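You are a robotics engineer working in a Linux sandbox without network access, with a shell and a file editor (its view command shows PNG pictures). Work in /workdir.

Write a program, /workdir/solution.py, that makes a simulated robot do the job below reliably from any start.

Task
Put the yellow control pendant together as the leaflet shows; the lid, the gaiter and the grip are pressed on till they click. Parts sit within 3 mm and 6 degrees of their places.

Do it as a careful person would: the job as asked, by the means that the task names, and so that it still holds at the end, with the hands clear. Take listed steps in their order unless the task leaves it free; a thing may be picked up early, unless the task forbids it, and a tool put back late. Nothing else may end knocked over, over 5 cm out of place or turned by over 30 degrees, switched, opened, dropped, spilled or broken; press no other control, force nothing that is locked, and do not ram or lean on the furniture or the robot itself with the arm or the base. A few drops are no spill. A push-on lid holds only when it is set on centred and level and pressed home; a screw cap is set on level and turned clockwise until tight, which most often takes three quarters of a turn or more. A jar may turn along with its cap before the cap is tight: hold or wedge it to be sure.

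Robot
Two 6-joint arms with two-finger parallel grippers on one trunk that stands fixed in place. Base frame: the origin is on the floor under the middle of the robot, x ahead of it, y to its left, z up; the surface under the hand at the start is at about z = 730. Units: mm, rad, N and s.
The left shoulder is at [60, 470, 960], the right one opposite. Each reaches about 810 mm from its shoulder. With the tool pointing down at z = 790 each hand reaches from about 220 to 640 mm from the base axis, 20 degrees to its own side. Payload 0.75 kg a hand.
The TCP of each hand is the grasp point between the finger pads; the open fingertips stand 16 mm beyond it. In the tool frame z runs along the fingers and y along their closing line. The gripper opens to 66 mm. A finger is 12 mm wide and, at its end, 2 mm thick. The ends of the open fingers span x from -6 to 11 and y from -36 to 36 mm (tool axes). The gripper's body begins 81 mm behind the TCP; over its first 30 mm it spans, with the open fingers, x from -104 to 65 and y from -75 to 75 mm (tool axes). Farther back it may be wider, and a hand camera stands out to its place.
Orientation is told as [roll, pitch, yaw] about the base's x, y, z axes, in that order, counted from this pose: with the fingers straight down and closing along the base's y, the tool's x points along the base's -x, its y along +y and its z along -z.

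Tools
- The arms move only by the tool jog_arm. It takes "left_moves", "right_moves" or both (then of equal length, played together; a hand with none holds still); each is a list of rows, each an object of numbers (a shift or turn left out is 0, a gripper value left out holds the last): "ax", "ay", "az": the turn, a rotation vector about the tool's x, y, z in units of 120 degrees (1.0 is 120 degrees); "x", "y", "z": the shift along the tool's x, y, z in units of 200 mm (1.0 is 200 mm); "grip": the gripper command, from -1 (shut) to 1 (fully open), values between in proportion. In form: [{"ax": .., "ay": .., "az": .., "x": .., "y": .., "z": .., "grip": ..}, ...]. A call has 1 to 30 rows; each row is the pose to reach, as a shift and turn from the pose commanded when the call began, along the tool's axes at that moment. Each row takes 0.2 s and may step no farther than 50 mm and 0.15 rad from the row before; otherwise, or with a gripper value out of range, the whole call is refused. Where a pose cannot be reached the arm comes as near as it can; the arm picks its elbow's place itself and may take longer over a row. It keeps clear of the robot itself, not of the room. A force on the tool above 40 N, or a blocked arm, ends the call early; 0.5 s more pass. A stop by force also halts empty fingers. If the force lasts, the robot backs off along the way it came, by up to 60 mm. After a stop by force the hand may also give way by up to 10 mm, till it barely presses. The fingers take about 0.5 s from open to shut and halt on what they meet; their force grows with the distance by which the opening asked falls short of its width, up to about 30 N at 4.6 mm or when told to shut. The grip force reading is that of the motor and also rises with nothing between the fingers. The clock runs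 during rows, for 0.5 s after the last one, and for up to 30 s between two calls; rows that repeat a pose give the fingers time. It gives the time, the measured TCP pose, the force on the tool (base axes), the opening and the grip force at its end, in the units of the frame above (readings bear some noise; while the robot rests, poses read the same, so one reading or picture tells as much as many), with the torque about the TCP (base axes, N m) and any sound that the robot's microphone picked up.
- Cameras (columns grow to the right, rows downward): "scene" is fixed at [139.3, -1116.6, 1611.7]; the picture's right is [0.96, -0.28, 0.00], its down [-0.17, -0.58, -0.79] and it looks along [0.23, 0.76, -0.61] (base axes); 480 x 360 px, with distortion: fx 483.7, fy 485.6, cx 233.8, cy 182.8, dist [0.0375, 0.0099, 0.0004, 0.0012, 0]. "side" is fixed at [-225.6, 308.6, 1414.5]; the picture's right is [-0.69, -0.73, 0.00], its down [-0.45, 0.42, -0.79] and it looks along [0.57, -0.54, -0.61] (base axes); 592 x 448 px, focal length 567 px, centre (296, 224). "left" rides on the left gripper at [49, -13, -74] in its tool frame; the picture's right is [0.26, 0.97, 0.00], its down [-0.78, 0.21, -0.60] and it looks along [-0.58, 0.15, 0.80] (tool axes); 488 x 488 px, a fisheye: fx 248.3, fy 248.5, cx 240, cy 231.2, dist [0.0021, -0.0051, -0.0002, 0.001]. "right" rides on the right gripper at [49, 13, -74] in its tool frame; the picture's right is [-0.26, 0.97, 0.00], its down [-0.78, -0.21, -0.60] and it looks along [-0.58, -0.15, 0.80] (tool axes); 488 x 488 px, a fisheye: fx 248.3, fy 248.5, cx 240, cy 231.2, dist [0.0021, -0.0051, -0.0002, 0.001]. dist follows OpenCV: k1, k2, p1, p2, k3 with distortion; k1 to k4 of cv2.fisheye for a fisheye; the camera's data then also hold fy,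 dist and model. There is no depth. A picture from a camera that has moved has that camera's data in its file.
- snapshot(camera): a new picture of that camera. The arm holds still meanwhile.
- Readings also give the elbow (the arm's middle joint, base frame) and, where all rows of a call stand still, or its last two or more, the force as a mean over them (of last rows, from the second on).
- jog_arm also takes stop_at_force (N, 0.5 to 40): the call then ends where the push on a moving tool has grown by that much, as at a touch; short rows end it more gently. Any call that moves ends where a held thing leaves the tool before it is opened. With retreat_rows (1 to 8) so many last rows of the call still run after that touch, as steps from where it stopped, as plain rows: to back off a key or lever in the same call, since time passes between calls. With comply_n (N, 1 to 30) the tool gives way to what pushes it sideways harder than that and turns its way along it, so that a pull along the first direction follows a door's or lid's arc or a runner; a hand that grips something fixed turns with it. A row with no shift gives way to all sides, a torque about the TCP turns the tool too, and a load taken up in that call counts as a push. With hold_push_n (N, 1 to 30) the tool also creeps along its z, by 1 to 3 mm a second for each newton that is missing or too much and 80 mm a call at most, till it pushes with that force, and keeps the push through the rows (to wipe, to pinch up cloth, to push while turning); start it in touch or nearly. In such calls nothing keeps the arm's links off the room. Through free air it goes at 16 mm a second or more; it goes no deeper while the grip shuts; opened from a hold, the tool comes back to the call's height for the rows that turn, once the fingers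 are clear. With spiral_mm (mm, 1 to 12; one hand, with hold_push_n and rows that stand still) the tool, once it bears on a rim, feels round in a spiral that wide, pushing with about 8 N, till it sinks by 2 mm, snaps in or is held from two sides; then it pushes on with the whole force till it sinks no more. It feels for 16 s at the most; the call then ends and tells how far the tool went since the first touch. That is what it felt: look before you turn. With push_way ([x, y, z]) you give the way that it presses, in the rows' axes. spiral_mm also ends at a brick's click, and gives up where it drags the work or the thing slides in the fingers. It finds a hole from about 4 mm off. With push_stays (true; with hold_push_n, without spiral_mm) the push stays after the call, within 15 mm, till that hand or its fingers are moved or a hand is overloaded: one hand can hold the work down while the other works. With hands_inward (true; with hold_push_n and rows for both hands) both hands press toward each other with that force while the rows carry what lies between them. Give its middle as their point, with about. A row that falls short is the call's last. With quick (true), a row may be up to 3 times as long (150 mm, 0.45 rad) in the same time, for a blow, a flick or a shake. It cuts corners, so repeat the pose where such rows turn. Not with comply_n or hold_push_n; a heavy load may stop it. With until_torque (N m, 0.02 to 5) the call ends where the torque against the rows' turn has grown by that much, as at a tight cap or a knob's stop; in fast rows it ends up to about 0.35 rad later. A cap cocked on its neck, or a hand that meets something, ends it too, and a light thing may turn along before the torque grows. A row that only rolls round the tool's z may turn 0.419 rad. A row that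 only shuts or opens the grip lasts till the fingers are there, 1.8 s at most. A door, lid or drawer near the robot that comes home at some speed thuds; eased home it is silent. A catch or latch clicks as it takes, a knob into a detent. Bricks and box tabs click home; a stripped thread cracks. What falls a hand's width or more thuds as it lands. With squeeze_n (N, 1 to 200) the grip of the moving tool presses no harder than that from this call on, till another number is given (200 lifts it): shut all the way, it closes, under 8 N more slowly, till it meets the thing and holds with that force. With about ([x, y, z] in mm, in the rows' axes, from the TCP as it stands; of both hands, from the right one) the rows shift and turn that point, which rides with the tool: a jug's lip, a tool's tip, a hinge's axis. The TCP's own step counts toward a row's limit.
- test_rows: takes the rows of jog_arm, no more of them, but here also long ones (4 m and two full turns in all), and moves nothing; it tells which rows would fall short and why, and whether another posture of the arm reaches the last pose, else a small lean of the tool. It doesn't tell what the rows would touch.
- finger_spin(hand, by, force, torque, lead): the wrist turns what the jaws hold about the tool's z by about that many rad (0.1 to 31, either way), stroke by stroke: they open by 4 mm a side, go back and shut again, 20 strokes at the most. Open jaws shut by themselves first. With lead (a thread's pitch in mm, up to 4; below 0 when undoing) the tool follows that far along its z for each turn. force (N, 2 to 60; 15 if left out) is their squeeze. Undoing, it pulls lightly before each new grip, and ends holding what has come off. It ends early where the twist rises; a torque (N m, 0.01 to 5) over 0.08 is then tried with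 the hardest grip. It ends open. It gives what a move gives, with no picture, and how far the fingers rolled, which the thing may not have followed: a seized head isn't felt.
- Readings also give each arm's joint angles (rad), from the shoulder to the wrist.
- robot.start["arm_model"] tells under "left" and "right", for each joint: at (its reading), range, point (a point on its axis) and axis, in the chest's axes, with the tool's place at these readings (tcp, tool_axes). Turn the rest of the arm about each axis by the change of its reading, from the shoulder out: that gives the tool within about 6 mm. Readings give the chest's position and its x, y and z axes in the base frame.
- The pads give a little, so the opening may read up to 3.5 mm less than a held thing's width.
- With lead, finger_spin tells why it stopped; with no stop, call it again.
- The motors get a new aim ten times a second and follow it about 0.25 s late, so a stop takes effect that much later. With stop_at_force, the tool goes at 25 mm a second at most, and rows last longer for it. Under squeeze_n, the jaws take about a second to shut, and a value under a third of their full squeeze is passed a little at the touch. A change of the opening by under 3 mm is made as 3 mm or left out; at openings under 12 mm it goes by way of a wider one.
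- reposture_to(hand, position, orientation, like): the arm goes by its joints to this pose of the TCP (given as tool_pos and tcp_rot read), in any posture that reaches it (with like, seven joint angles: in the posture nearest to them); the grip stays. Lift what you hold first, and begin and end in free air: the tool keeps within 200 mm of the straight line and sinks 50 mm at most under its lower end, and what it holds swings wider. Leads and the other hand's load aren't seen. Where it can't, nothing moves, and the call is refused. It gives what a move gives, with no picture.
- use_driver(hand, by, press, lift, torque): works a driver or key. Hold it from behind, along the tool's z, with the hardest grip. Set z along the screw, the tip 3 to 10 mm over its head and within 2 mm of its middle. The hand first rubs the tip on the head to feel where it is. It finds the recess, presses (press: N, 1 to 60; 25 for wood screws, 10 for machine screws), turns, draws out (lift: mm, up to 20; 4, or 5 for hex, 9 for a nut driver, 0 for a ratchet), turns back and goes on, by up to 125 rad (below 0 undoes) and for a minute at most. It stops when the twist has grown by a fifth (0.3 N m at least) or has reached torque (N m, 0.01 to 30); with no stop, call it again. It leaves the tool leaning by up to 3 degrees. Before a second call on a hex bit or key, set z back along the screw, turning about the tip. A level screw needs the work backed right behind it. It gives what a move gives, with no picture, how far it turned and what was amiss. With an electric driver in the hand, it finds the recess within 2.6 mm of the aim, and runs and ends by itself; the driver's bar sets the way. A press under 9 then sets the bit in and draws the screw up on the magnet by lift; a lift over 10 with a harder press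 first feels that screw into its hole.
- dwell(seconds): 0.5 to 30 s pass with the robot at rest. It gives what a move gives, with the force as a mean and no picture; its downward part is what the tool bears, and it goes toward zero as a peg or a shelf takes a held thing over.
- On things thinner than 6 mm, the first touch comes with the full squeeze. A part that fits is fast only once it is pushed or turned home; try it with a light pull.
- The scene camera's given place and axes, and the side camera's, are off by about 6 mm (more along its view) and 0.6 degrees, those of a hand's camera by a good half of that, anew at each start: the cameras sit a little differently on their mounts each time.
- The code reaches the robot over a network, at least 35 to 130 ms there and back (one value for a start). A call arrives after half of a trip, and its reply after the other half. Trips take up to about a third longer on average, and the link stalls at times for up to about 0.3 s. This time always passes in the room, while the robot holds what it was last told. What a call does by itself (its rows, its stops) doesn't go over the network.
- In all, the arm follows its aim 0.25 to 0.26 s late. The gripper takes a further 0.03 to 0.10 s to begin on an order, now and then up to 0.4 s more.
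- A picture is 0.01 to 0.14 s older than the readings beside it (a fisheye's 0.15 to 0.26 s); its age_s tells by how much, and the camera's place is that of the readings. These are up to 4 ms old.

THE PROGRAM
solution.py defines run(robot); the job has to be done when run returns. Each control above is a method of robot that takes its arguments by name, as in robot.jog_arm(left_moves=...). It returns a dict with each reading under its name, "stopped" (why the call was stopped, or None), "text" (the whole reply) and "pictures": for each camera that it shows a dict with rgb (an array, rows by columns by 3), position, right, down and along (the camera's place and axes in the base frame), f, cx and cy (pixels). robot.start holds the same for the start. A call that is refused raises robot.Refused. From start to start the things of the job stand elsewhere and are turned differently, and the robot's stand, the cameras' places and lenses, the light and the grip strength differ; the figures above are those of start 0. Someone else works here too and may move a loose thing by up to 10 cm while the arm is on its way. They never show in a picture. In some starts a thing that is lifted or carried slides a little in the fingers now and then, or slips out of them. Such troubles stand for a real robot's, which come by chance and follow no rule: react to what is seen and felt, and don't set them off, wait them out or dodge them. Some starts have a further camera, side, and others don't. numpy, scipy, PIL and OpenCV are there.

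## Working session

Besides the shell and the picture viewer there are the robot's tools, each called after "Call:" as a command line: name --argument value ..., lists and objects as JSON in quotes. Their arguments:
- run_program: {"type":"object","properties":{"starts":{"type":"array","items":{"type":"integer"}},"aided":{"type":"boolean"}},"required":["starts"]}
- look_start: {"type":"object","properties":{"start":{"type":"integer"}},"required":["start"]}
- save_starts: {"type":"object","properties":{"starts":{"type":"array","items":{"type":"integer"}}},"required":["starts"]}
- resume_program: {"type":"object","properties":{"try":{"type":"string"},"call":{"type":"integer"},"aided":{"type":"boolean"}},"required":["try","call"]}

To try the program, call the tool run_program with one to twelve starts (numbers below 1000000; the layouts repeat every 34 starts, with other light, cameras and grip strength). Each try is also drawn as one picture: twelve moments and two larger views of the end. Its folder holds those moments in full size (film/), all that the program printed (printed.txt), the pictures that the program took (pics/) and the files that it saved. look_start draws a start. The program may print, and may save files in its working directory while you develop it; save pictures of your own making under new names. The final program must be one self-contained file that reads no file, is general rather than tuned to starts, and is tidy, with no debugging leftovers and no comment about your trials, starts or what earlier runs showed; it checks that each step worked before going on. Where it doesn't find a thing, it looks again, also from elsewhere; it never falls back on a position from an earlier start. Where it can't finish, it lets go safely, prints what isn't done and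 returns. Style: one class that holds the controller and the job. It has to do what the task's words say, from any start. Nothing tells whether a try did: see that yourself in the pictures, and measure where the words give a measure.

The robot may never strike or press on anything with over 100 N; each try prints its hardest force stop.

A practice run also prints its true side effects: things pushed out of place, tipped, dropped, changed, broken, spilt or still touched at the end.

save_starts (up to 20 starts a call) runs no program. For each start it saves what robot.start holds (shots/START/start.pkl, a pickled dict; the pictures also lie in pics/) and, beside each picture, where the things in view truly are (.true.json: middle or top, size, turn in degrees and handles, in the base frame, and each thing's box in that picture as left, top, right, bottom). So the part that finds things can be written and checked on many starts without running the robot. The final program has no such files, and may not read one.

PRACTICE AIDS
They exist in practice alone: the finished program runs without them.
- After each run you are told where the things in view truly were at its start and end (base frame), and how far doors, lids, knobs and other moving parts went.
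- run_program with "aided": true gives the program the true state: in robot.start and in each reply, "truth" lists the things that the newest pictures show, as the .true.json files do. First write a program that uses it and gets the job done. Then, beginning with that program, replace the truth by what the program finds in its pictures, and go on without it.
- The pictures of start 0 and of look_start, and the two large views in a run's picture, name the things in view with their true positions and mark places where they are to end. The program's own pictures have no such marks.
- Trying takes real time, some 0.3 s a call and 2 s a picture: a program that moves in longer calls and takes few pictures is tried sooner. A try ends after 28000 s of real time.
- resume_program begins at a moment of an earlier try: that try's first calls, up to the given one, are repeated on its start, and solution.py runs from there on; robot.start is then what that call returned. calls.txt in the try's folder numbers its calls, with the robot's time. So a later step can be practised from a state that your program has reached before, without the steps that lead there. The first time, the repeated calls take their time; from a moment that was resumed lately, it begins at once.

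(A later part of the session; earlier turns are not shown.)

Call:
run_program --starts '[376,391,255,388,396,401,387,372,394,395,399,404]' --aided true

```text
start 376: the program ran to its end; ended at 1431 s after 697 calls; force stops 0; side effects: none; picture: runs/062_start376/film.png
truly, at the start (base frame, mm): pendant case middle [520.0, -110.0, 754.0], turned -90.0 degrees; slot grommet middle [612.0, -73.0, 739.0], turned -49.0 degrees; damper ring middle [651.0, -321.0, 736.0], turned -82.0 degrees; slot grommet middle [359.0, -303.0, 739.0], turned -10.0 degrees; damper ring middle [670.0, -241.0, 736.0], turned 45.0 degrees; joystick board middle [497.0, 220.0, 778.0], turned 75.0 degrees; rubber keypad middle [540.0, -267.0, 744.0], turned 120.0 degrees; lid gasket middle [570.0, 138.0, 744.0], turned -108.0 degrees; clamp collar middle [361.0, -60.0, 734.0], turned 62.0 degrees; pendant lid middle [330.0, 95.0, 738.0], turned -92.0 degrees; stick gaiter middle [499.0, -431.0, 747.0], turned 147.0 degrees; stick grip middle [569.0, -460.0, 743.0], turned 162.0 degrees; wooden board rest middle [533.0, 149.0, 736.0], turned -108.0 degrees; pendant leaflet middle [747.0, 7.0, 863.0], turned -88.0 degrees
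truly, at the end (base frame, mm): pendant case middle [520.0, -110.0, 754.0], turned -90.0 degrees; slot grommet middle [520.0, -20.0, 765.0], turned -90.0 degrees; slot grommet middle [520.0, -200.0, 765.0], turned -91.0 degrees; damper ring middle [520.0, -172.0, 752.0], turned 84.0 degrees; joystick board middle [520.0, -110.0, 795.0], turned -90.0 degrees; rubber keypad middle [520.0, -85.0, 774.0], turned 90.0 degrees; lid gasket middle [520.0, -110.0, 776.0], turned 90.0 degrees; clamp collar middle [521.0, -145.0, 791.0], turned -21.0 degrees; pendant lid middle [520.0, -110.0, 779.0], turned -90.0 degrees; stick gaiter middle [520.0, -145.0, 800.0], turned 153.0 degrees; stick grip middle [520.0, -145.0, 832.0], turned 63.0 degrees; wooden board rest middle [533.0, 149.0, 736.0], turned -107.0 degrees
[804.5] the gasket slipped out of the fingers
[980.0] the lid slipped out of the fingers
The pendant is put together. cpu 201

start 391: the simulator could not run this start; take another

start 255: the program ran to its end; ended at 1371 s after 656 calls; force stops 0; side effects: none; picture: runs/062_start255/film.png
truly, at the start (base frame, mm): pendant case middle [544.0, -108.0, 754.0], turned -90.0 degrees; slot grommet middle [332.0, -157.0, 739.0], turned -62.0 degrees; damper ring middle [539.0, -257.0, 736.0], turned -129.0 degrees; slot grommet middle [380.0, -354.0, 739.0], turned -17.0 degrees; damper ring middle [503.0, -274.0, 736.0], turned 100.0 degrees; joystick board middle [466.0, 113.0, 779.0], turned 96.0 degrees; rubber keypad middle [441.0, -351.0, 744.0], turned -90.0 degrees; lid gasket middle [558.0, 140.0, 744.0], turned -80.0 degrees; clamp collar middle [417.0, -193.0, 734.0], turned 70.0 degrees; pendant lid middle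 [328.0, 76.0, 738.0], turned -93.0 degrees; stick gaiter middle [329.0, -212.0, 747.0], turned 98.0 degrees; stick grip middle [405.0, -10.0, 743.0], turned -158.0 degrees; wooden board rest middle [521.0, 133.0, 736.0], turned -80.0 degrees
truly, at the end (base frame, mm): pendant case middle [544.0, -108.0, 754.0], turned -90.0 degrees; slot grommet middle [544.0, -18.0, 765.0], turned 90.0 degrees; damper ring middle [544.0, -45.0, 752.0], turned 162.0 degrees; damper ring middle [544.0, -170.0, 752.0], turned -175.0 degrees; joystick board middle [544.0, -107.0, 795.0], turned -90.0 degrees; rubber keypad middle [544.0, -82.0, 774.0], turned 90.0 degrees; lid gasket middle [544.0, -108.0, 776.0], turned 90.0 degrees; clamp collar middle [544.0, -142.0, 791.0], turned -171.0 degrees; pendant lid middle [544.0, -108.0, 779.0], turned -90.0 degrees; stick gaiter middle [544.0, -143.0, 800.0], turned -171.0 degrees; stick grip middle [544.0, -142.0, 832.0], turned 158.0 degrees; wooden board rest middle [518.0, 135.0, 736.0], turned -80.0 degrees
[803.5] the gasket slipped out of the fingers
The pendant is put together. cpu 203

start 388: the program ran to its end; ended at 1337 s after 631 calls; force stops 0; side effects: none; picture: runs/062_start388/film.png
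truly, at the start (base frame, mm): pendant case middle [470.0, -160.0, 754.0], turned -90.0 degrees; slot grommet middle [313.0, -188.0, 739.0], turned -31.0 degrees; damper ring middle [468.0, -374.0, 736.0], turned 46.0 degrees; slot grommet middle [321.0, -324.0, 739.0], turned -114.0 degrees; damper ring middle [337.0, -398.0, 736.0], turned 162.0 degrees; joystick board middle [477.0, 116.0, 779.0], turned -97.0 degrees; rubber keypad middle [596.0, -431.0, 744.0], turned 30.0 degrees; lid gasket middle [537.0, 108.0, 744.0], turned -106.0 degrees; clamp collar middle [357.0, -63.0, 734.0], turned 51.0 degrees; pendant lid middle [349.0, 101.0, 738.0], turned -75.0 degrees; stick gaiter middle [574.0, -258.0, 747.0], turned -17.0 degrees; stick grip middle [592.0, -52.0, 743.0], turned -104.0 degrees; wooden board rest middle [500.0, 118.0, 736.0], turned -106.0 degrees
truly, at the end (base frame, mm): pendant case middle [470.0, -160.0, 754.0], turned -90.0 degrees; slot grommet middle [470.0, -70.0, 765.0], turned 90.0 degrees; damper ring middle [470.0, -98.0, 752.0], turned -58.0 degrees; slot grommet middle [470.0, -250.0, 765.0], turned -91.0 degrees; damper ring middle [470.0, -222.0, 752.0], turned -126.0 degrees; joystick board middle [469.0, -160.0, 795.0], turned -90.0 degrees; rubber keypad middle [470.0, -135.0, 774.0], turned 90.0 degrees; lid gasket middle [470.0, -160.0, 776.0], turned 90.0 degrees; clamp collar middle [470.0, -195.0, 791.0], turned 147.0 degrees; pendant lid middle [470.0, -160.0, 779.0], turned -90.0 degrees; stick gaiter middle [470.0, -195.0, 800.0], turned -146.0 degrees; stick grip middle [469.0, -195.0, 832.0], turned 105.0 degrees; wooden board rest middle [501.0, 118.0, 736.0], turned -106.0 degrees
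The pendant is put together. cpu 226

start 396: the program ran to its end; ended at 1412 s after 711 calls; force stops 4, the hardest at 43 N; side effects: none; picture: runs/062_start396/film.png
truly, at the start (base frame, mm): pendant case middle [417.0, -125.0, 754.0], turned 89.0 degrees; slot grommet middle [463.0, -297.0, 739.0], turned 90.0 degrees; damper ring middle [512.0, -53.0, 736.0], turned 57.0 degrees; slot grommet middle [535.0, -239.0, 739.0], turned -163.0 degrees; damper ring middle [320.0, -414.0, 736.0], turned 44.0 degrees; joystick board middle [368.0, 46.0, 767.0], turned 174.0 degrees; rubber keypad middle [308.0, -47.0, 744.0], turned 48.0 degrees; lid gasket middle [478.0, 125.0, 744.0], turned -90.0 degrees; clamp collar middle [338.0, -349.0, 734.0], turned 45.0 degrees; pendant lid middle [239.0, 111.0, 738.0], turned -99.0 degrees; stick gaiter middle [449.0, -371.0, 747.0], turned 21.0 degrees; stick grip middle [302.0, -245.0, 743.0], turned -92.0 degrees; wooden board rest middle [440.0, 125.0, 736.0], turned -90.0 degrees; pendant leaflet middle [704.0, -120.0, 863.0], turned -104.0 degrees
truly, at the end (base frame, mm): pendant case middle [417.0, -125.0, 754.0], turned 89.0 degrees; slot grommet middle [415.0, -215.0, 765.0], turned 89.0 degrees; damper ring middle [419.0, -63.0, 752.0], turned -1.0 degrees; slot grommet middle [419.0, -35.0, 765.0], turned 88.0 degrees; damper ring middle [416.0, -187.0, 752.0], turned -80.0 degrees; joystick board middle [418.0, -125.0, 795.0], turned 89.0 degrees; rubber keypad middle [417.0, -150.0, 774.0], turned 89.0 degrees; lid gasket middle [417.0, -125.0, 776.0], turned 89.0 degrees; clamp collar middle [418.0, -89.0, 791.0], turned 118.0 degrees; pendant lid middle [417.0,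 -125.0, 779.0], turned 89.0 degrees; stick gaiter middle [418.0, -90.0, 800.0], turned 67.0 degrees; stick grip middle [419.0, -90.0, 834.0], turned -25.0 degrees; wooden board rest middle [440.0, 125.0, 736.0], turned -90.0 degrees; pendant leaflet middle [704.0, -120.0, 863.0], turned -104.0 degrees
Stopped: the gaiter or the lid has come loose again. cpu 172

start 401: the program ran to its end; ended at 1312 s after 651 calls; force stops 0; side effects: none; picture: runs/062_start401/film.png
truly, at the start (base frame, mm): pendant case middle [501.0, -96.0, 754.0], turned -93.0 degrees; slot grommet middle [464.0, -339.0, 739.0], turned -68.0 degrees; damper ring middle [452.0, -277.0, 736.0], turned 1.0 degrees; slot grommet middle [444.0, -398.0, 739.0], turned 141.0 degrees; damper ring middle [535.0, -237.0, 736.0], turned 68.0 degrees; joystick board middle [466.0, 127.0, 779.0], turned 104.0 degrees; rubber keypad middle [597.0, -293.0, 744.0], turned 139.0 degrees; lid gasket middle [555.0, 150.0, 744.0], turned -85.0 degrees; clamp collar middle [392.0, -160.0, 734.0], turned 57.0 degrees; pendant lid middle [351.0, 99.0, 738.0], turned -99.0 degrees; stick gaiter middle [625.0, -208.0, 747.0], turned 35.0 degrees; stick grip middle [339.0, -289.0, 743.0], turned 80.0 degrees; wooden board rest middle [517.0, 146.0, 736.0], turned -85.0 degrees
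truly, at the end (base frame, mm): pendant case middle [501.0, -96.0, 754.0], turned -93.0 degrees; slot grommet middle [506.0, -6.0, 765.0], turned 87.0 degrees; damper ring middle [497.0, -158.0, 752.0], turned 94.0 degrees; slot grommet middle [496.0, -186.0, 765.0], turned -93.0 degrees; damper ring middle [504.0, -34.0, 752.0], turned -9.0 degrees; joystick board middle [500.0, -96.0, 795.0], turned -93.0 degrees; rubber keypad middle [501.0, -71.0, 774.0], turned -93.0 degrees; lid gasket middle [500.0, -96.0, 776.0], turned -93.0 degrees; clamp collar middle [498.0, -131.0, 791.0], turned -126.0 degrees; pendant lid middle [501.0, -96.0, 779.0], turned -93.0 degrees; stick gaiter middle [499.0, -131.0, 800.0], turned -13.0 degrees; stick grip middle [499.0, -131.0, 832.0], turned -17.0 degrees; wooden board rest middle [514.0, 148.0, 736.0], turned -85.0 degrees
[1068.4] the collar slipped out of the fingers
The pendant is put together. cpu 169

start 387: the program ran to its end; ended at 1883 s after 906 calls; force stops 0; side effects: none; picture: runs/062_start387/film.png
truly, at the start (base frame, mm): pendant case middle [520.0, -110.0, 754.0], turned -90.0 degrees; slot grommet middle [578.0, -262.0, 739.0], turned -165.0 degrees; damper ring middle [599.0, -24.0, 736.0], turned 25.0 degrees; slot grommet middle [333.0, -163.0, 739.0], turned -18.0 degrees; damper ring middle [399.0, -289.0, 736.0], turned 44.0 degrees; joystick board middle [452.0, 125.0, 779.0], turned -92.0 degrees; rubber keypad middle [592.0, -310.0, 744.0], turned -4.0 degrees; lid gasket middle [561.0, 142.0, 744.0], turned -90.0 degrees; clamp collar middle [395.0, -203.0, 734.0], turned -10.0 degrees; pendant lid middle [327.0, -9.0, 738.0], turned -92.0 degrees; stick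 gaiter middle [408.0, -423.0, 747.0], turned 1.0 degrees; stick grip middle [397.0, -20.0, 743.0], turned 17.0 degrees; wooden board rest middle [523.0, 142.0, 736.0], turned -90.0 degrees; pendant leaflet middle [735.0, -22.0, 863.0], turned -88.0 degrees
truly, at the end (base frame, mm): pendant case middle [519.0, -110.0, 754.0], turned -89.0 degrees; slot grommet middle [520.0, -200.0, 765.0], turned -90.0 degrees; damper ring middle [520.0, -172.0, 752.0], turned -126.0 degrees; slot grommet middle [519.0, -20.0, 765.0], turned 91.0 degrees; damper ring middle [519.0, -48.0, 752.0], turned -37.0 degrees; joystick board middle [519.0, -110.0, 795.0], turned -90.0 degrees; rubber keypad middle [519.0, -85.0, 774.0], turned 90.0 degrees; lid gasket middle [519.0, -111.0, 776.0], turned -90.0 degrees; clamp collar middle [518.0, -146.0, 791.0], turned -44.0 degrees; pendant lid middle [519.0, -110.0, 779.0], turned -89.0 degrees; stick gaiter middle [519.0, -146.0, 800.0], turned 90.0 degrees; stick grip middle [519.0, -145.0, 832.0], turned -61.0 degrees; wooden board rest middle [523.0, 142.0, 736.0], turned -90.0 degrees
[390.3] the damper ring is out of reach
[500.3] the damper ring slipped out of the fingers
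The pendant is put together. cpu 300

start 372: the simulator could not run this start; take another

start 394: the program ran to its end; ended at 1455 s after 728 calls; force stops 0; side effects: none; picture: runs/062_start394/film.png
truly, at the start (base frame, mm): pendant case middle [463.0, -122.0, 754.0], turned -91.0 degrees; slot grommet middle [374.0, -400.0, 739.0], turned 8.0 degrees; damper ring middle [591.0, -35.0, 736.0], turned 111.0 degrees; slot grommet middle [575.0, -241.0, 739.0], turned 70.0 degrees; damper ring middle [543.0, -406.0, 736.0], turned 8.0 degrees; joystick board middle [443.0, 116.0, 779.0], turned -96.0 degrees; rubber keypad middle [282.0, -324.0, 744.0], turned -20.0 degrees; lid gasket middle [533.0, 136.0, 744.0], turned -77.0 degrees; clamp collar middle [588.0, -117.0, 734.0], turned -178.0 degrees; pendant lid middle [363.0, 138.0, 738.0], turned 86.0 degrees; stick gaiter middle [296.0, -165.0, 747.0], turned -8.0 degrees; stick grip middle [361.0, -47.0, 743.0], turned -14.0 degrees; wooden board rest middle [496.0, 127.0, 736.0], turned -77.0 degrees
truly, at the end (base frame, mm): pendant case middle [463.0, -122.0, 754.0], turned -91.0 degrees; slot grommet middle [460.0, -213.0, 765.0], turned 89.0 degrees; damper ring middle [461.0, -184.0, 752.0], turned 49.0 degrees; slot grommet middle [465.0, -32.0, 765.0], turned 89.0 degrees; damper ring middle [464.0, -60.0, 752.0], turned 119.0 degrees; joystick board middle [463.0, -122.0, 795.0], turned -91.0 degrees; rubber keypad middle [463.0, -96.0, 774.0], turned -91.0 degrees; lid gasket middle [463.0, -122.0, 776.0], turned 89.0 degrees; clamp collar middle [462.0, -157.0, 791.0], turned 64.0 degrees; pendant lid middle [463.0, -122.0, 779.0], turned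 -91.0 degrees; stick gaiter middle [462.0, -157.0, 800.0], turned 84.0 degrees; stick grip middle [462.0, -157.0, 832.0], turned -118.0 degrees; wooden board rest middle [496.0, 127.0, 736.0], turned -77.0 degrees
The pendant is put together. cpu 219

start 395: the simulator could not run this start; take another

start 399: the simulator could not run this start; take another

start 404: the program ran to its end; ended at 1414 s after 699 calls; force stops 0; side effects: none; picture: runs/062_start404/film.png
truly, at the start (base frame, mm): pendant case middle [420.0, -160.0, 754.0], turned -90.0 degrees; slot grommet middle [533.0, -188.0, 739.0], turned -102.0 degrees; damper ring middle [331.0, -75.0, 736.0], turned 32.0 degrees; slot grommet middle [252.0, -331.0, 739.0], turned 1.0 degrees; damper ring middle [310.0, -144.0, 736.0], turned 156.0 degrees; joystick board middle [373.0, 147.0, 778.0], turned 90.0 degrees; rubber keypad middle [465.0, -340.0, 744.0], turned 97.0 degrees; lid gasket middle [448.0, 70.0, 744.0], turned -102.0 degrees; clamp collar middle [280.0, -249.0, 734.0], turned -30.0 degrees; pendant lid middle [238.0, 62.0, 738.0], turned -84.0 degrees; stick gaiter middle [400.0, -394.0, 747.0], turned -81.0 degrees; stick grip middle [282.0, -430.0, 743.0], turned 66.0 degrees; wooden board rest middle [411.0, 78.0, 736.0], turned -102.0 degrees; pendant leaflet middle [694.0, -105.0, 863.0], turned -98.0 degrees
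truly, at the end (base frame, mm): pendant case middle [420.0, -160.0, 754.0], turned -90.0 degrees; slot grommet middle [420.0, -250.0, 765.0], turned 90.0 degrees; damper ring middle [420.0, -222.0, 752.0], turned 95.0 degrees; slot grommet middle [420.0, -70.0, 765.0], turned 90.0 degrees; damper ring middle [420.0, -98.0, 752.0], turned 177.0 degrees; joystick board middle [420.0, -160.0, 795.0], turned -90.0 degrees; rubber keypad middle [420.0, -135.0, 774.0], turned -90.0 degrees; lid gasket middle [420.0, -160.0, 776.0], turned 90.0 degrees; clamp collar middle [421.0, -195.0, 791.0], turned 17.0 degrees; pendant lid middle [420.0, -160.0, 779.0], turned -90.0 degrees; stick gaiter middle [420.0, -195.0, 800.0], turned -93.0 degrees; stick grip middle [420.0, -195.0, 832.0], turned -108.0 degrees; wooden board rest middle [408.0, 76.0, 736.0], turned -103.0 degrees; pendant leaflet middle [694.0, -105.0, 863.0], turned -98.0 degrees
The pendant is put together. cpu 182
```

```bash
cd /workdir; cp final.py solution.py; for s in 376 255 388 396 401 387 394 404; do echo "== $s"; grep -n "FORCED\|MAKE FAST\|SOUND\|STOP\|TROUBLE" runs/062_start$s/log.txt | cut -c1-150; done; ls runs/062_start391 runs/062_start372 2>&1 | head; dmesg 2>/dev/null | tail -3; free -m
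```

```text
== 376
413:   STOP 402 stopped in row 8 (right hand): the held thing left the tool; the commanded pose is now the measured one
414:   SOUND 402 heard: thud
417:[804.5] TROUBLE the gasket slipped out of the fingers TRUE [  30.  -113.   -15.6] yaw -15 tilt 1 at [407.0, -140.0, 760.0]
490:   STOP 477 stopped in row 4 (right hand): the held thing left the tool; the commanded pose is now the measured one
493:[980.0] TROUBLE the lid slipped out of the fingers TRUE [-205.  -190.   -40.7] yaw -2 tilt 0 at [330.0, 95.0, 738.0]
537:   SOUND 536 heard: snap
591:   SOUND 585 heard: snap
666:[1351.1] FORCED rub 5 2 [-0.27 -0.33  0.78] [-3.5 -2.3  0.5]
667:[1357.7] FORCED rub 6 2 [-0.16 -0.22  0.7 ] [-0.9 -0.5  0.6]
668:   SOUND 668 heard: pop
669:[1364.2] FORCED rub 7 1 [-0.79 -0.31 -0.46] [-0.3 -0.4 -0.2]
672:   SOUND 672 heard: snap
688:[1394.6] MAKE FAST 2
698:   SOUND 694 heard: snap
== 255
405:   STOP 379 stopped in row 8 (right hand): the held thing left the tool; the commanded pose is now the measured one
406:   SOUND 379 heard: thud
409:[803.5] TROUBLE the gasket slipped out of the fingers TRUE [  -9.  -154.   -14.6] yaw 60 tilt 0 at [390.0, -99.0, 761.0]
518:   SOUND 492 heard: snap
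575:   SOUND 539 heard: snap
661:[1308.8] FORCED rub 5 2 [ 2.06  0.68 -0.93] [1.3 0.  5.1]
663:[1315.2] FORCED rub 6 2 [ 2.02  0.03 -1.09] [ 1.5 -0.5  5.7]
664:   SOUND 632 heard: pop
665:[1321.8] FORCED rub 7 1 [ 0.86  0.73 -1.18] [-1.7 -1.7  4.5]
667:   SOUND 635 heard: snap
674:[1334.2] MAKE FAST 2
681:   SOUND 653 heard: snap
== 388
508:   SOUND 439 heard: snap
560:   SOUND 491 heard: snap
690:[1280.8] FORCED rub 5 2 [0.15 0.77 2.12] [ 0.8 -0.7  1.5]
691:[1287.3] FORCED rub 6 2 [0.17 0.58 1.74] [2.6 1.2 4.1]
692:   SOUND 610 heard: pop
693:[1293.8] FORCED rub 7 1 [-0.78  0.78  1.98] [0.8 0.3 1.3]
695:   SOUND 613 heard: snap
702:[1305.9] MAKE FAST 2
710:   SOUND 628 heard: snap
== 396
510:   STOP 498 stopped in row 4 (right hand): the force on the tool passed its limit at 43 N (the readings are from after the stop); the commanded po
514:   SOUND 499 heard: snap
560:   SOUND 547 heard: snap
646:[1238.8] FORCED rub 5 2 [2.02 0.45 0.04] [-0.4 -1.2  7.7]
647:[1245.2] FORCED rub 6 2 [ 0.79  0.1  -0.31] [ 0.2 -2.2  5.6]
648:[1251.5] FORCED rub 7 2 [ 2.2   0.43 -0.94] [ 0.5 -0.5  6.8]
650:[1257.8] FORCED rub 8 2 [ 0.52 -0.31 -1.82] [ 0.8 -0.4  3.6]
651:   SOUND 635 heard: pop
652:[1264.3] FORCED rub 9 1 [ 2.58 -0.39 -2.74] [-0.3 -0.1  3.6]
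675:   SOUND 656 heard: snap
683:[1317.1] MAKE FAST 2
697:   STOP 677 stopped in row 4 (right hand): the force on the tool passed its limit at 43 N (the readings are from after the stop); the commanded po
700:[1348.5] MAKE FAST 2
712:   STOP 694 stopped in row 3 (right hand): the force on the tool passed its limit at 42 N (the readings are from after the stop); the commanded po
715:[1380.9] MAKE FAST 2
727:   STOP 709 stopped in row 4 (right hand): the force on the tool passed its limit at 42 N (the readings are from after the stop); the commanded po
== 401
493:   SOUND 475 heard: snap
545:   SOUND 527 heard: snap
560:   STOP 542 stopped in row 4 (right hand): the held thing left the tool; the commanded pose is now the measured one
563:[1068.4] TROUBLE the collar slipped out of the fingers TRUE [  33.6 -105.5  -55.8] yaw 0 tilt 0 at [392.0, -160.0, 734.0]
645:[1267.9] FORCED rub 5 2 [ 0.38  0.57 -0.65] [-1.7 -1.2  3.9]
646:[1274.3] FORCED rub 6 2 [-0.13  0.53 -0.75] [ 0.6 -0.6  5. ]
647:[1280.7] FORCED rub 7 2 [ 0.27  0.91 -0.95] [0.4 0.1 5.9]
648:[1287.0] FORCED rub 8 2 [-0.67  0.42 -0.97] [-2.4 -1.   3.4]
649:[1293.4] FORCED rub 9 2 [ 0.88  0.31 -1.15] [-1.7  0.   4.8]
650:   SOUND 644 heard: snap
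== 387
254:[390.3] TROUBLE the damper ring is out of reach TRUE [-123.     0.1    0.1] yaw -7 tilt 0 at [518.0, -49.0, 752.0]
276:   STOP 238 stopped in row 19 (right hand): the held thing left the tool; the commanded pose is now the measured one
277:   SOUND 238 heard: thud
280:[500.3] TROUBLE the damper ring slipped out of the fingers TRUE [-123.     0.1    0.1] yaw -7 tilt 0 at [518.0, -49.0, 752.0]
619:   SOUND 619 heard: snap
668:   SOUND 664 heard: snap
717:[1510.7] FORCED bias [-0.73 -2.7   0.  ]
889:   SOUND 900 heard: snap
== 394
550:   SOUND 511 heard: snap
599:   SOUND 556 heard: snap
649:[1235.0] FORCED bias [-2.24 -1.67  0.  ]
758:   SOUND 717 heard: snap
== 404
517:   SOUND 504 heard: snap
566:   SOUND 556 heard: snap
624:[1240.1] FORCED bias [-0.99  2.62  0.  ]
703:   SOUND 688 heard: snap
runs/062_start372:
log.txt
p001.pkl
p002.pkl
p003.pkl
p004.pkl
p005.pkl
p006.pkl
p007.pkl
p008.pkl
               total        used        free      shared  buff/cache   available
Mem:            3984         331        3704          13         144        3652
Swap:              0           0           0
```

```bash
cd /workdir; sed -n 615,735p runs/062_start396/log.txt | cut -c1-170; tail -5 runs/062_start372/log.txt | cut -c1-200; ls runs | grep 062
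```

```text
[1192.9] locate case 0.834 0.834 [-0.62  0.03 -0.29  0.9   0.33  0.64]
   WIDTH 603 right 23.2 -> 24.2 19.4 t 1194.7
   pic 106 call 607
[1201.0] load 0.925 True [ 0.03  0.08  0.08  4.06  0.37 -0.  ] 24.2
[1201.0] locate case 0.784 0.784 [ 0.21  0.3   0.37  0.8  -0.98  1.28]
[1201.0] lined up [-0.12 -0.35 19.78] [ 3.36 -0.76 -0.17]
[1202.8] down 17 [ 0.18 -0.61 17.06] [ 0.3 -0.2  0.4] 24.2
[1203.9] step 0 [-0.39 -0.52 14.75] [-2.  -2.6  0.4] 24.2 [-0.38 -4.65  0.31]
[1205.1] step 0 [-0.39 -0.46 14.63] [-2.3 -1.   0.8] 24.2 [ 1.61 -3.77  0.31]
[1206.2] step 1.1 [-0.39 -0.46 14.63] [-1.2 -2.1  0.2] 24.2 [ 1.61 -3.77  0.31]
[1207.4] step 1.1 [ 0.17  0.39 13.16] [-0.3  0.   0. ] 24.2 [-1.33 -2.67  0.42]
[1208.5] step 1.1 [ 0.75  1.06 13.1 ] [0.1 0.6 0.9] 24.2 [-5.27 -0.55  0.49]
[1209.7] step 1.1 [ 0.29  0.72 12.18] [-0.6 -0.4  0.6] 24.2 [-3.3  -2.59  0.51]
[1210.8] step 1.1 [ 0.19  0.63 11.98] [-0.3 -1.   0.7] 24.2 [-3.3  -2.58  0.54]
[1212.0] step 1.1 [ 0.33  0.72 11.58] [0.3 0.4 0.7] 24.2 [-3.27 -0.62  0.62]
[1213.1] step 1.1 [ 0.33  0.72 11.28] [ 0.9 -0.3  2.5] 24.2 [-3.26 -0.61  0.64]
[1214.2] step 1.1 [ 0.63  0.61 11.08] [-0.7 -1.5  3.2] 24.2 [-3.25 -0.58  0.65]
   pic 107 call 619
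[1214.2] load 0.941 True [-0.02  0.04  0.05  0.59  0.3   0.07] 24.2
[1214.2] glance 0.729 [-0.34 -0.28  0.22 -2.6   0.83 -0.79]
[1221.2] wiggle 1 [-0.11  0.14  5.78] [1.2 1.3 0.2] 24.2
[1222.3] step 1.1 [-0.11  0.24  5.58] [0.7 1.2 0.5] 24.2 [ 3.06 -9.02  1.98]
[1223.4] step 1.1 [0.13 0.37 5.4 ] [ 1.2 -0.5  1.4] 24.2 [ 1.1  -7.94  2.04]
[1224.5] step 1.1 [0.33 0.37 5.1 ] [ 1.5 -1.4  1.4] 24.2 [ 1.09 -7.98  3.05]
[1225.7] step 1.1 [0.38 0.29 4.13] [0.2 0.2 1.1] 24.2 [-0.83 -5.84  2.24]
[1226.8] step 1.1 [0.29 0.6  3.63] [ 0.  -0.7  1.4] 24.2 [-0.83 -5.86  2.26]
[1227.9] step 1.1 [0.41 0.61 3.34] [ 0.7 -0.6  1.7] 24.2 [-1.8  -4.82  2.33]
[1229.1] step 1.1 [0.94 0.6  2.74] [ 0.  -0.4  1.4] 24.2 [-1.77 -3.81  2.37]
[1230.2] step 1.1 [0.33 0.3  1.55] [ 1.2 -0.2  1.6] 24.2 [-1.76 -3.79  2.53]
[1231.4] step 1.1 [0.22 0.41 0.25] [-1.1 -1.9  2.6] 24.2 [-1.75 -4.77  2.59]
[1232.5] step 1.1 [0.22 0.4  0.15] [-1.2 -1.6  4.3] 24.2 [-1.75 -4.77  2.6 ]
[1238.8] FORCED rub 5 2 [2.02 0.45 0.04] [-0.4 -1.2  7.7]
[1245.2] FORCED rub 6 2 [ 0.79  0.1  -0.31] [ 0.2 -2.2  5.6]
[1251.5] FORCED rub 7 2 [ 2.2   0.43 -0.94] [ 0.5 -0.5  6.8]
   WIDTH 634 right 24.2 -> 23.9 19.2 t 1257.8
[1257.8] FORCED rub 8 2 [ 0.52 -0.31 -1.82] [ 0.8 -0.4  3.6]
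   SOUND 635 heard: pop
[1264.3] FORCED rub 9 1 [ 2.58 -0.39 -2.74] [-0.3 -0.1  3.6]
[1267.5] press 12 [-0.94 -0.08 -0.22] [ 2.87 -2.03 -2.97] [ 0.4  0.3 14.6] 23.6
   WIDTH 638 right 23.6 -> 22.9 29.6 t 1269.2
[1269.2] press 20 [-3.86 -0.9  -4.59] [ 9.07  8.61 -7.03] [ 1.3  1.9 17.2] 22.9
   WIDTH 639 right 22.9 -> 19.5 31.9 t 1271.5
[1271.5] press 26 [ -7.7   -0.8  -14.71] [ 21.3   19.15 -14.07] [ 3.1  2.4 14.4] 19.5
[1273.3] press 31 [ -7.6   -0.91 -14.71] [ 21.28  18.15 -14.02] [ 4.7  5.1 19.5] 19.5
[1275.0] press 35 [ -7.5   -0.91 -14.71] [ 21.3   19.13 -14.07] [ 1.3  2.4 21.6] 19.5
[1276.6] eased [ -7.39   0.3  -13.72] [ 0.7  1.4 -1.8]
[1283.0] rubbed [ -3.96  -0.89 -13.02] [ 0.8  0.8 -0.9]
[1284.8] press 12 [-1.81 -0.26 -3.31] [2.1  2.98 0.14] [1.8 1.4 0.7] 19.5
[1286.6] press 20 [-2.01 -0.56 -4.31] [2.12 2.94 0.25] [1.7 2.1 9.3] 19.5
[1288.4] press 26 [-1.51 -0.57 -4.72] [3.13 3.91 0.14] [ 0.7  1.1 14.9] 19.5
[1290.2] press 31 [-1.51 -0.78 -4.68] [ 0.09 -0.08  0.5 ] [ 4.5  5.2 20.6] 19.5
[1292.0] press 35 [-1.5  -0.89 -4.75] [-1.93 -2.15 -0.3 ] [ 4.7  5.1 22.7] 19.5
[1293.8] eased [-1.51  0.03 -2.68] [ 1.9  1.7 -0.2]
[1300.2] rubbed [ -4.08  -0.09 -14.16] [ 2.7  2.4 -1.2]
[1302.0] press 12 [-1.53 -1.17 -2.12] [3.06 1.93 0.12] [1.5 3.5 1.4] 19.5
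   WIDTH 652 right 19.5 -> 19.2 32.6 t 1303.7
[1303.7] press 20 [-1.43 -1.48 -3.21] [3.08 1.88 0.21] [3.6 3.3 8.1] 19.2
[1305.6] press 26 [-1.34 -1.58 -3.74] [5.07 1.89 0.16] [ 2.   2.6 14.3] 19.2
[1307.3] press 31 [-1.15 -1.67 -3.67] [ 7.09  3.86 -0.04] [ 3.4  3.7 19.8] 19.2
[1309.0] press 35 [-0.93 -1.78 -3.64] [5.11 3.81 0.04] [ 4.1  3.9 22.8] 19.2
   SOUND 656 heard: snap
[1310.7] press 50 [ 0.09 -1.12 -4.39] [ 1.04 -2.12  0.44] [ 5.4  5.6 32.6] 19.2
   WIDTH 657 right 19.2 -> 18.9 30.4 t 1312.3
[1312.3] eased [-0.55 -0.56 -0.33] [-0.9 -0.8 -2. ]
   MOVED stick grip [417.0, -89.0, 844.0] -3.0 1 -> [418.0, -90.0, 834.0] -25.0 0
   pic 108 call 661
[1317.1] locate case 0.725 0.725 [ 0.72  0.39 -0.41  5.49  0.63 -0.6 ]
[1317.1] SEAT grip 1 0.957 0.956 [-0.81 -1.04  1.25 -7.05  4.63 -0.  ] 1.87 TRUE [-1.1 -0.6  2.5] yaw 6 tilt 0 at [418.0, -90.0, 834.0]
[1317.1] MAKE FAST 2
[1317.1] travel right [432.81 -95.03 882.66] 1 22.6
   pic 109 call 663
[1320.2] locate case 0.812 0.812 [-0.12 -0.07  0.87  7.65 -9.11 -0.12]
[1333.6] touch [-0.21  1.61  1.2 ] [ 0.2 -0.5  0.5]
[1334.7] touch [-1.61  0.23 -1.78] [1.7 0.6 3.5]
   WIDTH 671 right 42.8 -> 43.1 0.4 t 1335.8
[1335.8] touch [-1.52  0.22 -1.77] [ 0.1 -1.5  5.5]
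[1337.6] press 12 [ 0.19 -0.3  -0.01] [ 0.96 -0.91  1.99] [ 0.1 -0.9 16. ] 43.1
   WIDTH 673 right 43.1 -> 42.8 0.3 t 1339.3
[1339.3] press 20 [ 0.38 -0.51 -0.  ] [ 0.91 -2.86  3.05] [ 2.   0.9 24.8] 42.8
[1341.1] press 26 [ 0.48 -0.62  0.3 ] [ 0.91 -2.86  3.03] [ 2.5  0.7 29. ] 42.8
[1342.9] press 31 [ 0.58 -0.72  0.3 ] [ 0.91 -2.88  3.03] [ 1.8  0.  34. ] 42.8
[1344.6] press 35 [ 0.55 -0.82  0.28] [ 2.86 -4.86  2.02] [ 1.6 -0.1 36.9] 42.5
   STOP 677 stopped in row 4 (right hand): the force on the tool passed its limit at 43 N (the readings are from after the stop); the commanded pose is now the measured o
[1346.0] press 50 [ 0.19 -0.2   0.09] [ 0.95 -0.9   1.98] [-0.1  0.2  1.8] 42.8
[1346.0] eased [ 0.19 -0.2   0.09] [-0.1  0.2  1.8]
[1348.5] MAKE FAST 2
[1348.5] travel right [432.92 -94.47 883.85] 1 30.0
   pic 110 call 680
[1352.2] locate case 0.831 0.831 [ 0.03  0.29 -0.46  4.63  0.27  0.23]
[1364.9] touch [-0.32  1.22  0.12] [0.3 0.7 1. ]
[1366.1] touch [-0.63  0.93 -0.99] [-0.7 -1.1  2.2]
[1367.2] touch [-0.53  0.93 -1.09] [-0.1 -0.1  6.7]
[1370.0] press 12 [ 0.19 -0.21  0.02] [ 1.88 -2.97  2.06] [-0.5 -1.1 18.4] 42.8
[1371.8] press 20 [ 0.27 -0.3   0.07] [3.83 0.04 1.82] [-1.2 -1.6 21.9] 42.8
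[1373.7] press 26 [ 0.58 -0.52 -0.01] [ 2.95 -1.04 -0.08] [ 0.4  0.7 30.3] 42.8
[1375.5] press 31 [ 0.55 -0.62  0.08] [ 6.82 -2.05 -0.2 ] [ 0.8  0.7 34.2] 42.8
[1377.4] press 35 [ 0.55 -0.82 -0.02] [ 6.87 -2.09 -1.18] [ 0.7  1.6 37.4] 42.8
   STOP 694 stopped in row 3 (right hand): the force on the tool passed its limit at 42 N (the readings are from after the stop); the commanded pose is now the measured o
[1378.5] press 50 [ 0.16 -0.1  -0.13] [ 4.92 -0.06 -2.21] [-1.2 -1.5  1.6] 42.8
[1378.5] eased [ 0.16 -0.1  -0.13] [-1.2 -1.5  1.6]
[1380.9] MAKE FAST 2
[1380.9] travel right [432.59 -94.09 883.38] 1 30.0
   pic 111 call 697
[1383.8] locate case 0.714 0.714 [-0.03 -0.22  0.07  0.72  2.05  0.84]
[1392.9] touch [ 0.81 -0.33  1.56] [ 0.3 -0.6  0.4]
[1394.1] touch [ 0.7  -0.63  0.25] [0.  0.3 0.2]
[1395.3] touch [ 0.4  -0.93 -1.17] [-1.7 -3.4  4. ]
[1397.0] press 12 [ 0.4  -0.02 -0.09] [ 1.97 -2.03 -0.  ] [ 0.1 -0.8 17.6] 42.8
[1398.8] press 20 [ 0.38 -0.12  0.01] [ 3.91 -2.05 -0.07] [-0.9 -1.1 21.6] 42.8
[1400.8] press 26 [ 0.5  -0.33 -0.06] [ 2.98 -4.06  0.07] [ 0.1  0.  30.2] 42.8
[1402.5] press 31 [ 0.46 -0.42 -0.  ] [ 6.94 -2.13 -2.16] [ 1.8  1.7 33.9] 42.8
[1404.3] press 35 [ 0.67 -0.23 -0.08] [ 6.94 -4.13 -2.08] [ 0.8  0.3 36.4] 42.8
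   STOP 709 stopped in row 4 (right hand): the force on the tool passed its limit at 42 N (the readings are from after the stop); the commanded pose is now the measured o
[1405.7] press 50 [-0.22  0.4  -0.19] [ 5.   -2.1  -4.09] [-0.4 -0.7  1.1] 42.8
[1405.7] eased [-0.22  0.4  -0.19] [-0.4 -0.7  1.1]
Stopped: the gaiter or the lid has come loose again.
[1408.1] travel right [ 330. -330.  950.] 1 30.0
[83.7] find gaiter 0.763 err [ 4.  3. -0.] yaw 2 tilt 0/0
[83.7] find grip 0.885 err [5. 1. 1.] yaw -5 tilt 0/0
[83.7] find collar 0.762 err [1. 1. 1.] yaw 5 tilt 0/0
[83.7] find keypad 0.528 err [ 2.  4. -1.] yaw -0 tilt 0/0
[83.7] find slot grommet 0.873 err [ 2. -1. -0.] yaw -0 tilt 0/0
062_start255
062_start372
062_start376
062_start387
062_start388
062_start391
062_start394
062_start395
062_start396
062_start399
062_start401
062_start404
```

```bash
cd /workdir; sed -n 715,900p runs/062_start387/log.txt | cut -c1-130 | grep -v "pic \|load\|glance\|WIDTH" | awk 'NR<125'
```

```text
[1510.7] FORCED bias [-0.73 -2.7   0.  ]
[1510.7] travel right [ 526.36 -140.92  870.43] 2 30.0
[1515.6] locate case 0.551 0.551 [-0.62 -0.74  0.94  0.88  3.24 -2.95]
[1535.2] locate case 0.595 0.595 [ 0.04 -0.14 -0.03  3.39 -0.31 -0.38]
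[1544.5] lined up [ 0.46  0.16 20.32] [ 1.86 -7.19  2.54]
[1545.7] down 17 [ 0.43  0.6  17.32] [ 1.3 -0.3  1.2] 23.8
[1546.8] step 0 [-0.12 -0.04 15.58] [1.4 0.4 0.3] 23.8 [-3.85 -8.44 -2.83]
[1548.0] step 1.1 [-0.12  0.07 14.97] [1.1 1.3 0.3] 23.8 [-3.87 -8.46 -2.86]
[1549.2] step 1.1 [-0.43  0.11 13.59] [ 1.   0.7 -0.4] 23.8 [-4.76 -8.05 -4.16]
[1550.4] step 1.1 [-0.52  0.03 13.21] [ 0.1 -0.1  1.1] 23.8 [-5.6  -7.59 -5.39]
[1551.6] step 1.1 [-0.1   0.24 12.32] [0.5 0.6 2.1] 23.8 [-4.9  -5.91 -3.44]
[1552.8] step 1.1 [ 0.35  0.26 12.25] [0.6 0.6 5.8] 23.8 [-4.91 -3.72 -3.66]
[1559.8] wiggle 1 [ 0.52  1.11 11.86] [1.3 1.2 7.5] 23.8
[1566.9] wiggle 2 [-0.87  1.02 11.51] [-1.7 -1.1  3.9] 23.8
[1568.1] step 0.7 [-0.41  1.07 11.45] [-1.6  0.2  3.6] 23.8 [-14.1  -42.4   -8.49]
[1576.8] locate case 0.633 0.633 [ 0.12 -0.01  0.17  0.69 -0.05 -1.42]
[1591.9] lined up [ 0.03 -0.06 21.07] [-0.01  7.89  3.36]
[1593.1] down 17 [ 0.18  0.05 15.83] [0.8 1.  0.6] 23.8
[1594.4] step 1.1 [-1.04 -0.32 13.13] [0.7 1.2 0.9] 23.8 [ 5.86  5.36 -3.21]
[1595.6] step 1.1 [-0.9  -0.48 11.37] [-1.7 -1.2  2. ] 23.8 [ 7.57  2.23 -1.56]
[1596.9] step 1.1 [ 0.97  0.3  11.72] [0.9 0.8 0.9] 23.8 [ 3.6  11.87 -2.43]
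[1598.1] step 1.1 [ 1.46  0.2  11.57] [0.7 1.2 5. ] 23.8 [ 6.   17.   -0.56]
[1605.3] wiggle 1 [ 0.47  0.08 11.48] [-0.7 -0.8  5.3] 23.8
[1612.3] wiggle 2 [ 0.36  0.97 11.84] [0.4 0.6 5.9] 23.8
[1626.1] locate case 0.626 0.626 [-0.26 -0.37 -0.07  0.08 -0.49 -0.57]
[1633.1] lined up [-0.23 -0.17 21.15] [-0.78  5.09 -1.75]
[1634.3] down 17 [-0.11  0.12 17.79] [0.8 0.5 0.9] 23.8
[1635.6] step 1.1 [-0.63 -0.06 14.09] [-0.5  0.1  0.2] 23.8 [4.37 1.   0.24]
[1636.8] step 1.1 [-0.07  0.66 14.06] [0.  1.  0.8] 23.8 [0.75 4.91 1.14]
[1638.0] step 1.1 [ 0.03  0.97 12.76] [ 0.4 -0.7  0.7] 23.8 [1.12 5.73 1.06]
[1639.3] step 1.1 [-0.08  1.08 12.26] [0.8 0.2 0.8] 23.8 [1.08 5.7  1.03]
[1640.5] step 1.1 [ 0.27  1.14 11.61] [0.2 0.4 3.9] 23.8 [ 0.28  8.36 -1.48]
[1641.7] step 0.7 [ 0.46  1.   11.56] [1.7 3.  5.7] 23.8 [ 5.12 13.64 -5.19]
[1648.9] wiggle 1 [-0.94  0.87 11.9 ] [1.9 1.6 4.2] 23.8
[1655.9] wiggle 2 [-0.66  0.48 11.87] [-1.2 -1.2  6. ] 23.8
[1666.9] locate case 0.612 0.612 [-0.32 -0.29  0.51  4.93  1.66  1.29]
[1681.4] lined up [ 0.15 -0.17 17.04] [-1.18  2.14  1.85]
[1682.6] step 1.1 [ 0.35  0.16 16.85] [0.4 0.2 1.3] 23.8 [ 1.56  1.58 -1.69]
[1683.8] step 1.1 [ 0.25  0.06 16.55] [-0.1 -0.1  0.7] 23.8 [ 1.54  1.57 -1.72]
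[1684.9] step 1.1 [ 0.57  0.77 15.38] [0.4 0.  0.3] 23.8 [-2.09  3.25 -0.65]
[1686.1] step 0 [ 0.36  0.65 14.88] [1.1 0.4 0.6] 23.8 [-1.14  2.83 -2.47]
[1687.3] step 0 [-1.54 -0.78 12.09] [ 0.5 -0.1 -0.2] 23.8 [ 3.93 -2.14 -2.2 ]
[1688.5] step 1.1 [-0.47 -0.41 12.14] [0.3 0.7 0.9] 23.8 [ 2.6   1.81 -1.85]
[1689.7] step 1.1 [-0.12 -0.04 12.  ] [0.8 0.  0.5] 23.8 [ 0.82  4.87 -2.55]
[1690.8] step 1.1 [-0.02  0.16 11.8 ] [-0.3 -0.2  0.4] 23.8 [ 0.81  4.86 -2.55]
[1692.0] step 1.1 [-0.13  0.07 11.4 ] [-0.1 -0.6  0.6] 23.8 [ 0.79  4.84 -2.58]
[1693.2] step 1.1 [ 0.96  0.87 11.08] [ 0.5 -0.4  3.8] 23.8 [-0.98 10.1  -3.51]
[1700.2] wiggle 1 [ 0.36  1.08 11.21] [1.4 1.7 6. ] 23.8
[1707.1] wiggle 2 [-1.07  0.83 11.4 ] [ 0.8 -0.6  0.8] 23.8
[1708.3] step 1.1 [-0.62  0.98 11.35] [-0.3 -1.3  4.7] 23.8 [ 7.78 16.74 -3.22]
[1724.6] locate case 0.643 0.643 [ 0.01 -0.04 -0.16 -1.08 -0.72 -1.81]
[1728.8] lined up [-0.23 -0.28 17.77] [6.01 3.38 2.99]
[1730.1] step 1.1 [ 0.    0.07 17.6 ] [-0.1 -0.2  0.9] 23.8 [-3.92  8.1  -2.65]
[1731.4] step 1.1 [ 0.22  0.32 17.03] [ 0.8 -0.2 -0.1] 23.8 [-5.56  9.02 -5.09]
[1732.5] step 1.1 [ 0.11  0.43 16.13] [1.9 0.7 1. ] 23.8 [-5.61  8.99 -5.15]
[1733.8] step 1.1 [ 0.1   0.59 15.64] [0.5 0.3 1.1] 23.8 [-7.79  9.   -5.58]
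[1735.0] step 1.1 [ 0.53  0.79 14.96] [1.3 0.4 0.8] 23.8 [-6.95 10.72 -5.63]
[1736.2] step 0 [-0.75 -0.07 12.3 ] [0.9 0.8 1.3] 23.8 [-4.49  7.07 -5.  ]
[1737.4] step 1.1 [-0.85 -0.07 12.  ] [-0.9 -0.9  0.8] 23.8 [-4.51  7.06 -5.02]
[1738.6] step 1.1 [-0.55  0.68 11.92] [-1.1 -0.8  1.8] 23.8 [-6.2   7.97 -6.4 ]
[1739.9] step 1.1 [-1.27  0.44 11.9 ] [-1.4 -1.2  3.5] 23.8 [-4.53  7.05 -6.03]
[1747.0] wiggle 1 [-0.19  1.38 12.04] [-2.1 -0.3  4.3] 23.8
[1754.0] wiggle 2 [-0.13  0.8  11.84] [0.8 0.9 5.4] 23.8
[1772.6] locate case 0.618 0.618 [-0.28  0.1   0.49  2.36  0.69  0.31]
[1777.0] lined up [-0.14 -0.09 19.7 ] [ 3.95 10.41  4.36]
[1778.2] down 17 [-0.27  0.35 16.49] [0.4 0.4 0.8] 23.8
[1779.3] step 1.1 [-0.3   0.36 15.27] [ 0.  -0.3  2.7] 23.8 [ 1.52  8.69 -5.17]
[1780.5] step 1.1 [-0.28  0.27 14.39] [ 0.8 -0.9  1.5] 23.8 [ 2.3  10.39 -5.27]
[1781.7] step 1.1 [-0.76 -0.12 11.5 ] [-1.6 -2.2  2.4] 23.8 [ 5.72  6.34 -4.35]
[1782.9] step 1.1 [-0.66 -0.02 11.5 ] [-2.  -2.1  2. ] 23.8 [ 5.73  6.34 -4.34]
[1784.1] step 1.1 [-0.31  0.02 11.55] [-0.7 -0.5  2.6] 23.8 [ 4.83  8.97 -4.79]
[1785.2] step 1.1 [-0.21  0.12 11.55] [-1.9 -1.   4.5] 23.8 [ 4.84  8.98 -4.78]
[1792.2] wiggle 1 [ 0.78  1.76 11.71] [ 0.6 -0.1  7.3] 23.8
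[1799.3] wiggle 2 [-1.55  0.6  12.23] [-0.9 -1.1  3.3] 23.8
[1800.6] step 0.7 [-1.46  0.57 12.32] [-2.3 -2.3  3.8] 23.8 [ 6.84 10.03 -8.54]
[1822.5] locate case 0.636 0.636 [-0.04 -0.2  -0.04  0.59  1.2  -0.27]
[1837.2] lined up [-0.46 -0.05 17.9 ] [ 3.18  5.46 -1.11]
[1838.3] step 1.1 [-1.03 -0.2  16.25] [-0.9 -0.9  0.5] 23.8 [ 1.49  3.3  -0.99]
[1839.5] step 0 [-1.28 -0.35 14.4 ] [-2.  -1.3  0. ] 23.8 [ 3.62  1.03 -0.45]
[1840.7] step 1.1 [-0.18  0.02 13.79] [-0.7 -0.5  0.6] 23.8 [ 3.26  6.77 -3.15]
[1841.9] step 1.1 [-0.65 -0.15 11.91] [-2.8 -1.6  0.6] 23.8 [ 5.83  3.19 -2.38]
[1843.2] step 1.1 [-0.25 -0.04 11.01] [-2.1 -1.1  0.6] 23.8 [ 5.84  3.18 -2.39]
[1844.4] step 1.1 [ 0.29  0.2  10.55] [-1.6 -1.9  1. ] 23.8 [ 4.95  5.81 -2.85]
[1845.6] step 1.1 [ 0.51  0.   10.56] [-0.3 -0.7  0.9] 23.8 [ 5.4   6.69 -2.87]
[1846.8] step 1.1 [ 0.73  0.05 10.49] [-0.8 -1.7  1. ] 23.8 [ 3.67  7.58 -3.29]
[1848.1] step 1.1 [ 1.06  0.05 10.3 ] [-2.4 -2.2  3.6] 23.8 [ 4.52  9.32 -3.33]
[1855.1] wiggle 1 [ 0.57 -0.92  5.58] [-1.  -1.7  1.1] 23.8
[1856.2] step 1.1 [ 0.57 -1.02  5.48] [ 0.3 -0.3  0.9] 23.8 [4.01 6.07 3.21]
[1857.4] step 1.1 [ 0.67 -0.92  5.38] [ 0.1 -2.1  1.5] 23.8 [4.01 6.07 3.22]
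[1858.5] step 1.1 [ 0.98 -0.68  5.2 ] [ 0.4 -1.5  0.7] 23.8 [2.23 6.94 3.81]
[1859.7] step 1.1 [ 0.97 -0.57  4.4 ] [ 0.2 -1.9  2.2] 23.8 [2.2  6.91 3.77]
[1860.8] step 1.1 [ 0.98 -0.54  4.01] [ 2.  -0.5  2.5] 23.8 [1.37 7.37 2.53]
[1862.0] step 1.1 [ 1.3  -0.69  3.13] [ 1.9 -0.5  0.9] 23.8 [-0.42  8.23  3.06]
[1863.1] step 1.1 [ 1.3  -0.79  2.83] [ 0.3 -0.6  0.8] 23.8 [-0.42  8.22  3.04]
[1864.3] step 1.1 [ 1.39 -0.49  2.43] [-0.5 -0.3  1.8] 23.8 [-0.44  8.21  3.04]
[1865.4] step 1.1 [ 1.49 -0.78  1.43] [ 0.5 -0.4  1.6] 23.8 [-0.45  8.19  2.98]
[1866.6] step 1.1 [ 1.99 -0.47  0.62] [ 0.5 -1.2  2. ] 23.8 [-0.43  8.19  2.98]
[1867.8] step 1.1 [ 2.07 -0.71 -0.7 ] [ 0.  -1.6  6.2] 23.8 [-0.21 13.32  3.33]
   SOUND 900 heard: snap
[1871.0] press 12 [-0.4  -0.58 -1.44] [ 4.82 -1.98 -0.22] [-0.3 -1.  15.3] 23.8
[1872.7] eased [ 0.1  -0.37 -1.74] [1.6 0.2 7.7]
   MOVED stick grip [518.0, -144.0, 845.0] -61.0 5 -> [519.0, -145.0, 832.0] -61.0 0
[1877.6] locate case 0.63 0.63 [ 0.41  0.41 -0.7  -1.72 -0.03 -1.62]
[1877.6] SEAT grip 1 0.956 0.955 [ 0.15  0.97 -0.63  2.2  -8.77  0.01] 0.996 TRUE [ 0.3 -0.4  0.5] yaw -2 tilt 0 at [519.0, -145.0
The pendant is put together.
[1877.6] travel right [ 330. -330.  950.] 1 30.0
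```

```bash
cd /workdir; for d in runs/062_*; do echo $d $(ls $d | wc -l) $(stat -c %y $d/log.txt 2>/dev/null | cut -c12-19) "$(tail -1 $d/log.txt 2>/dev/null| cut -c1-80)"; done; df -h /workdir /tmp | tail -2; du -sh runs; ps aux --sort=-rss | head -5 | cut -c1-150; cat /sys/fs/cgroup/memory.events 2>/dev/null
```

```text
runs/062_start255 133 04:22:01 [1367.2] travel right [ 330. -330.  950.] 1 30.0
runs/062_start372 24 03:33:06 [83.7] find slot grommet 0.873 err [ 2. -1. -0.] yaw -0 tilt 0/0
runs/062_start376 144 04:22:11 [1427.3] travel right [ 330. -330.  950.] 1 30.0
runs/062_start387 180 04:38:18 [1877.6] travel right [ 330. -330.  950.] 1 30.0
runs/062_start388 140 04:23:25 [1332.0] travel right [ 330. -330.  950.] 1 30.0
runs/062_start391 25 03:50:41 [81.6] travel right [ 344.59 -153.71  786.9 ] 1 30.0
runs/062_start394 158 04:25:39 [1447.9] travel right [ 330. -330.  950.] 1 30.0
runs/062_start395 24 03:33:08 [84.1] find keypad 0.483 err [-1. -6. -0.] yaw -0 tilt 0/0
runs/062_start396 129 04:27:51 [1408.1] travel right [ 330. -330.  950.] 1 30.0
runs/062_start399 24 03:33:05 [85.0] find gaiter 0.886 err [-5. -1. -0.] yaw 4 tilt 0/0
runs/062_start401 129 04:19:28 [1303.0] travel right [ 330. -330.  950.] 1 30.0
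runs/062_start404 142 04:22:59 [1407.2] travel right [ 330. -330.  950.] 1 30.0
/dev/vda        252G   17G   65G  21% /
/dev/vda        252G   17G   65G  21% /
15G	runs
USER       PID %CPU %MEM    VSZ   RSS TTY      STAT START   TIME COMMAND
root         1  0.5  0.3  67512 15520 ?        S<Ll Dec29   8:13 /process_api --firecracker-init --addr 0.0.0.0:2024 --max-ws-buffer-size 32768 --bloc
agent    27964  0.0  0.1   7112  4240 ?        R    06:52   0:00 ps aux --sort=-rss
agent      434  0.0  0.0   6264  3624 ?        Ss   Dec29   0:01 bash /dev/fd/3
```

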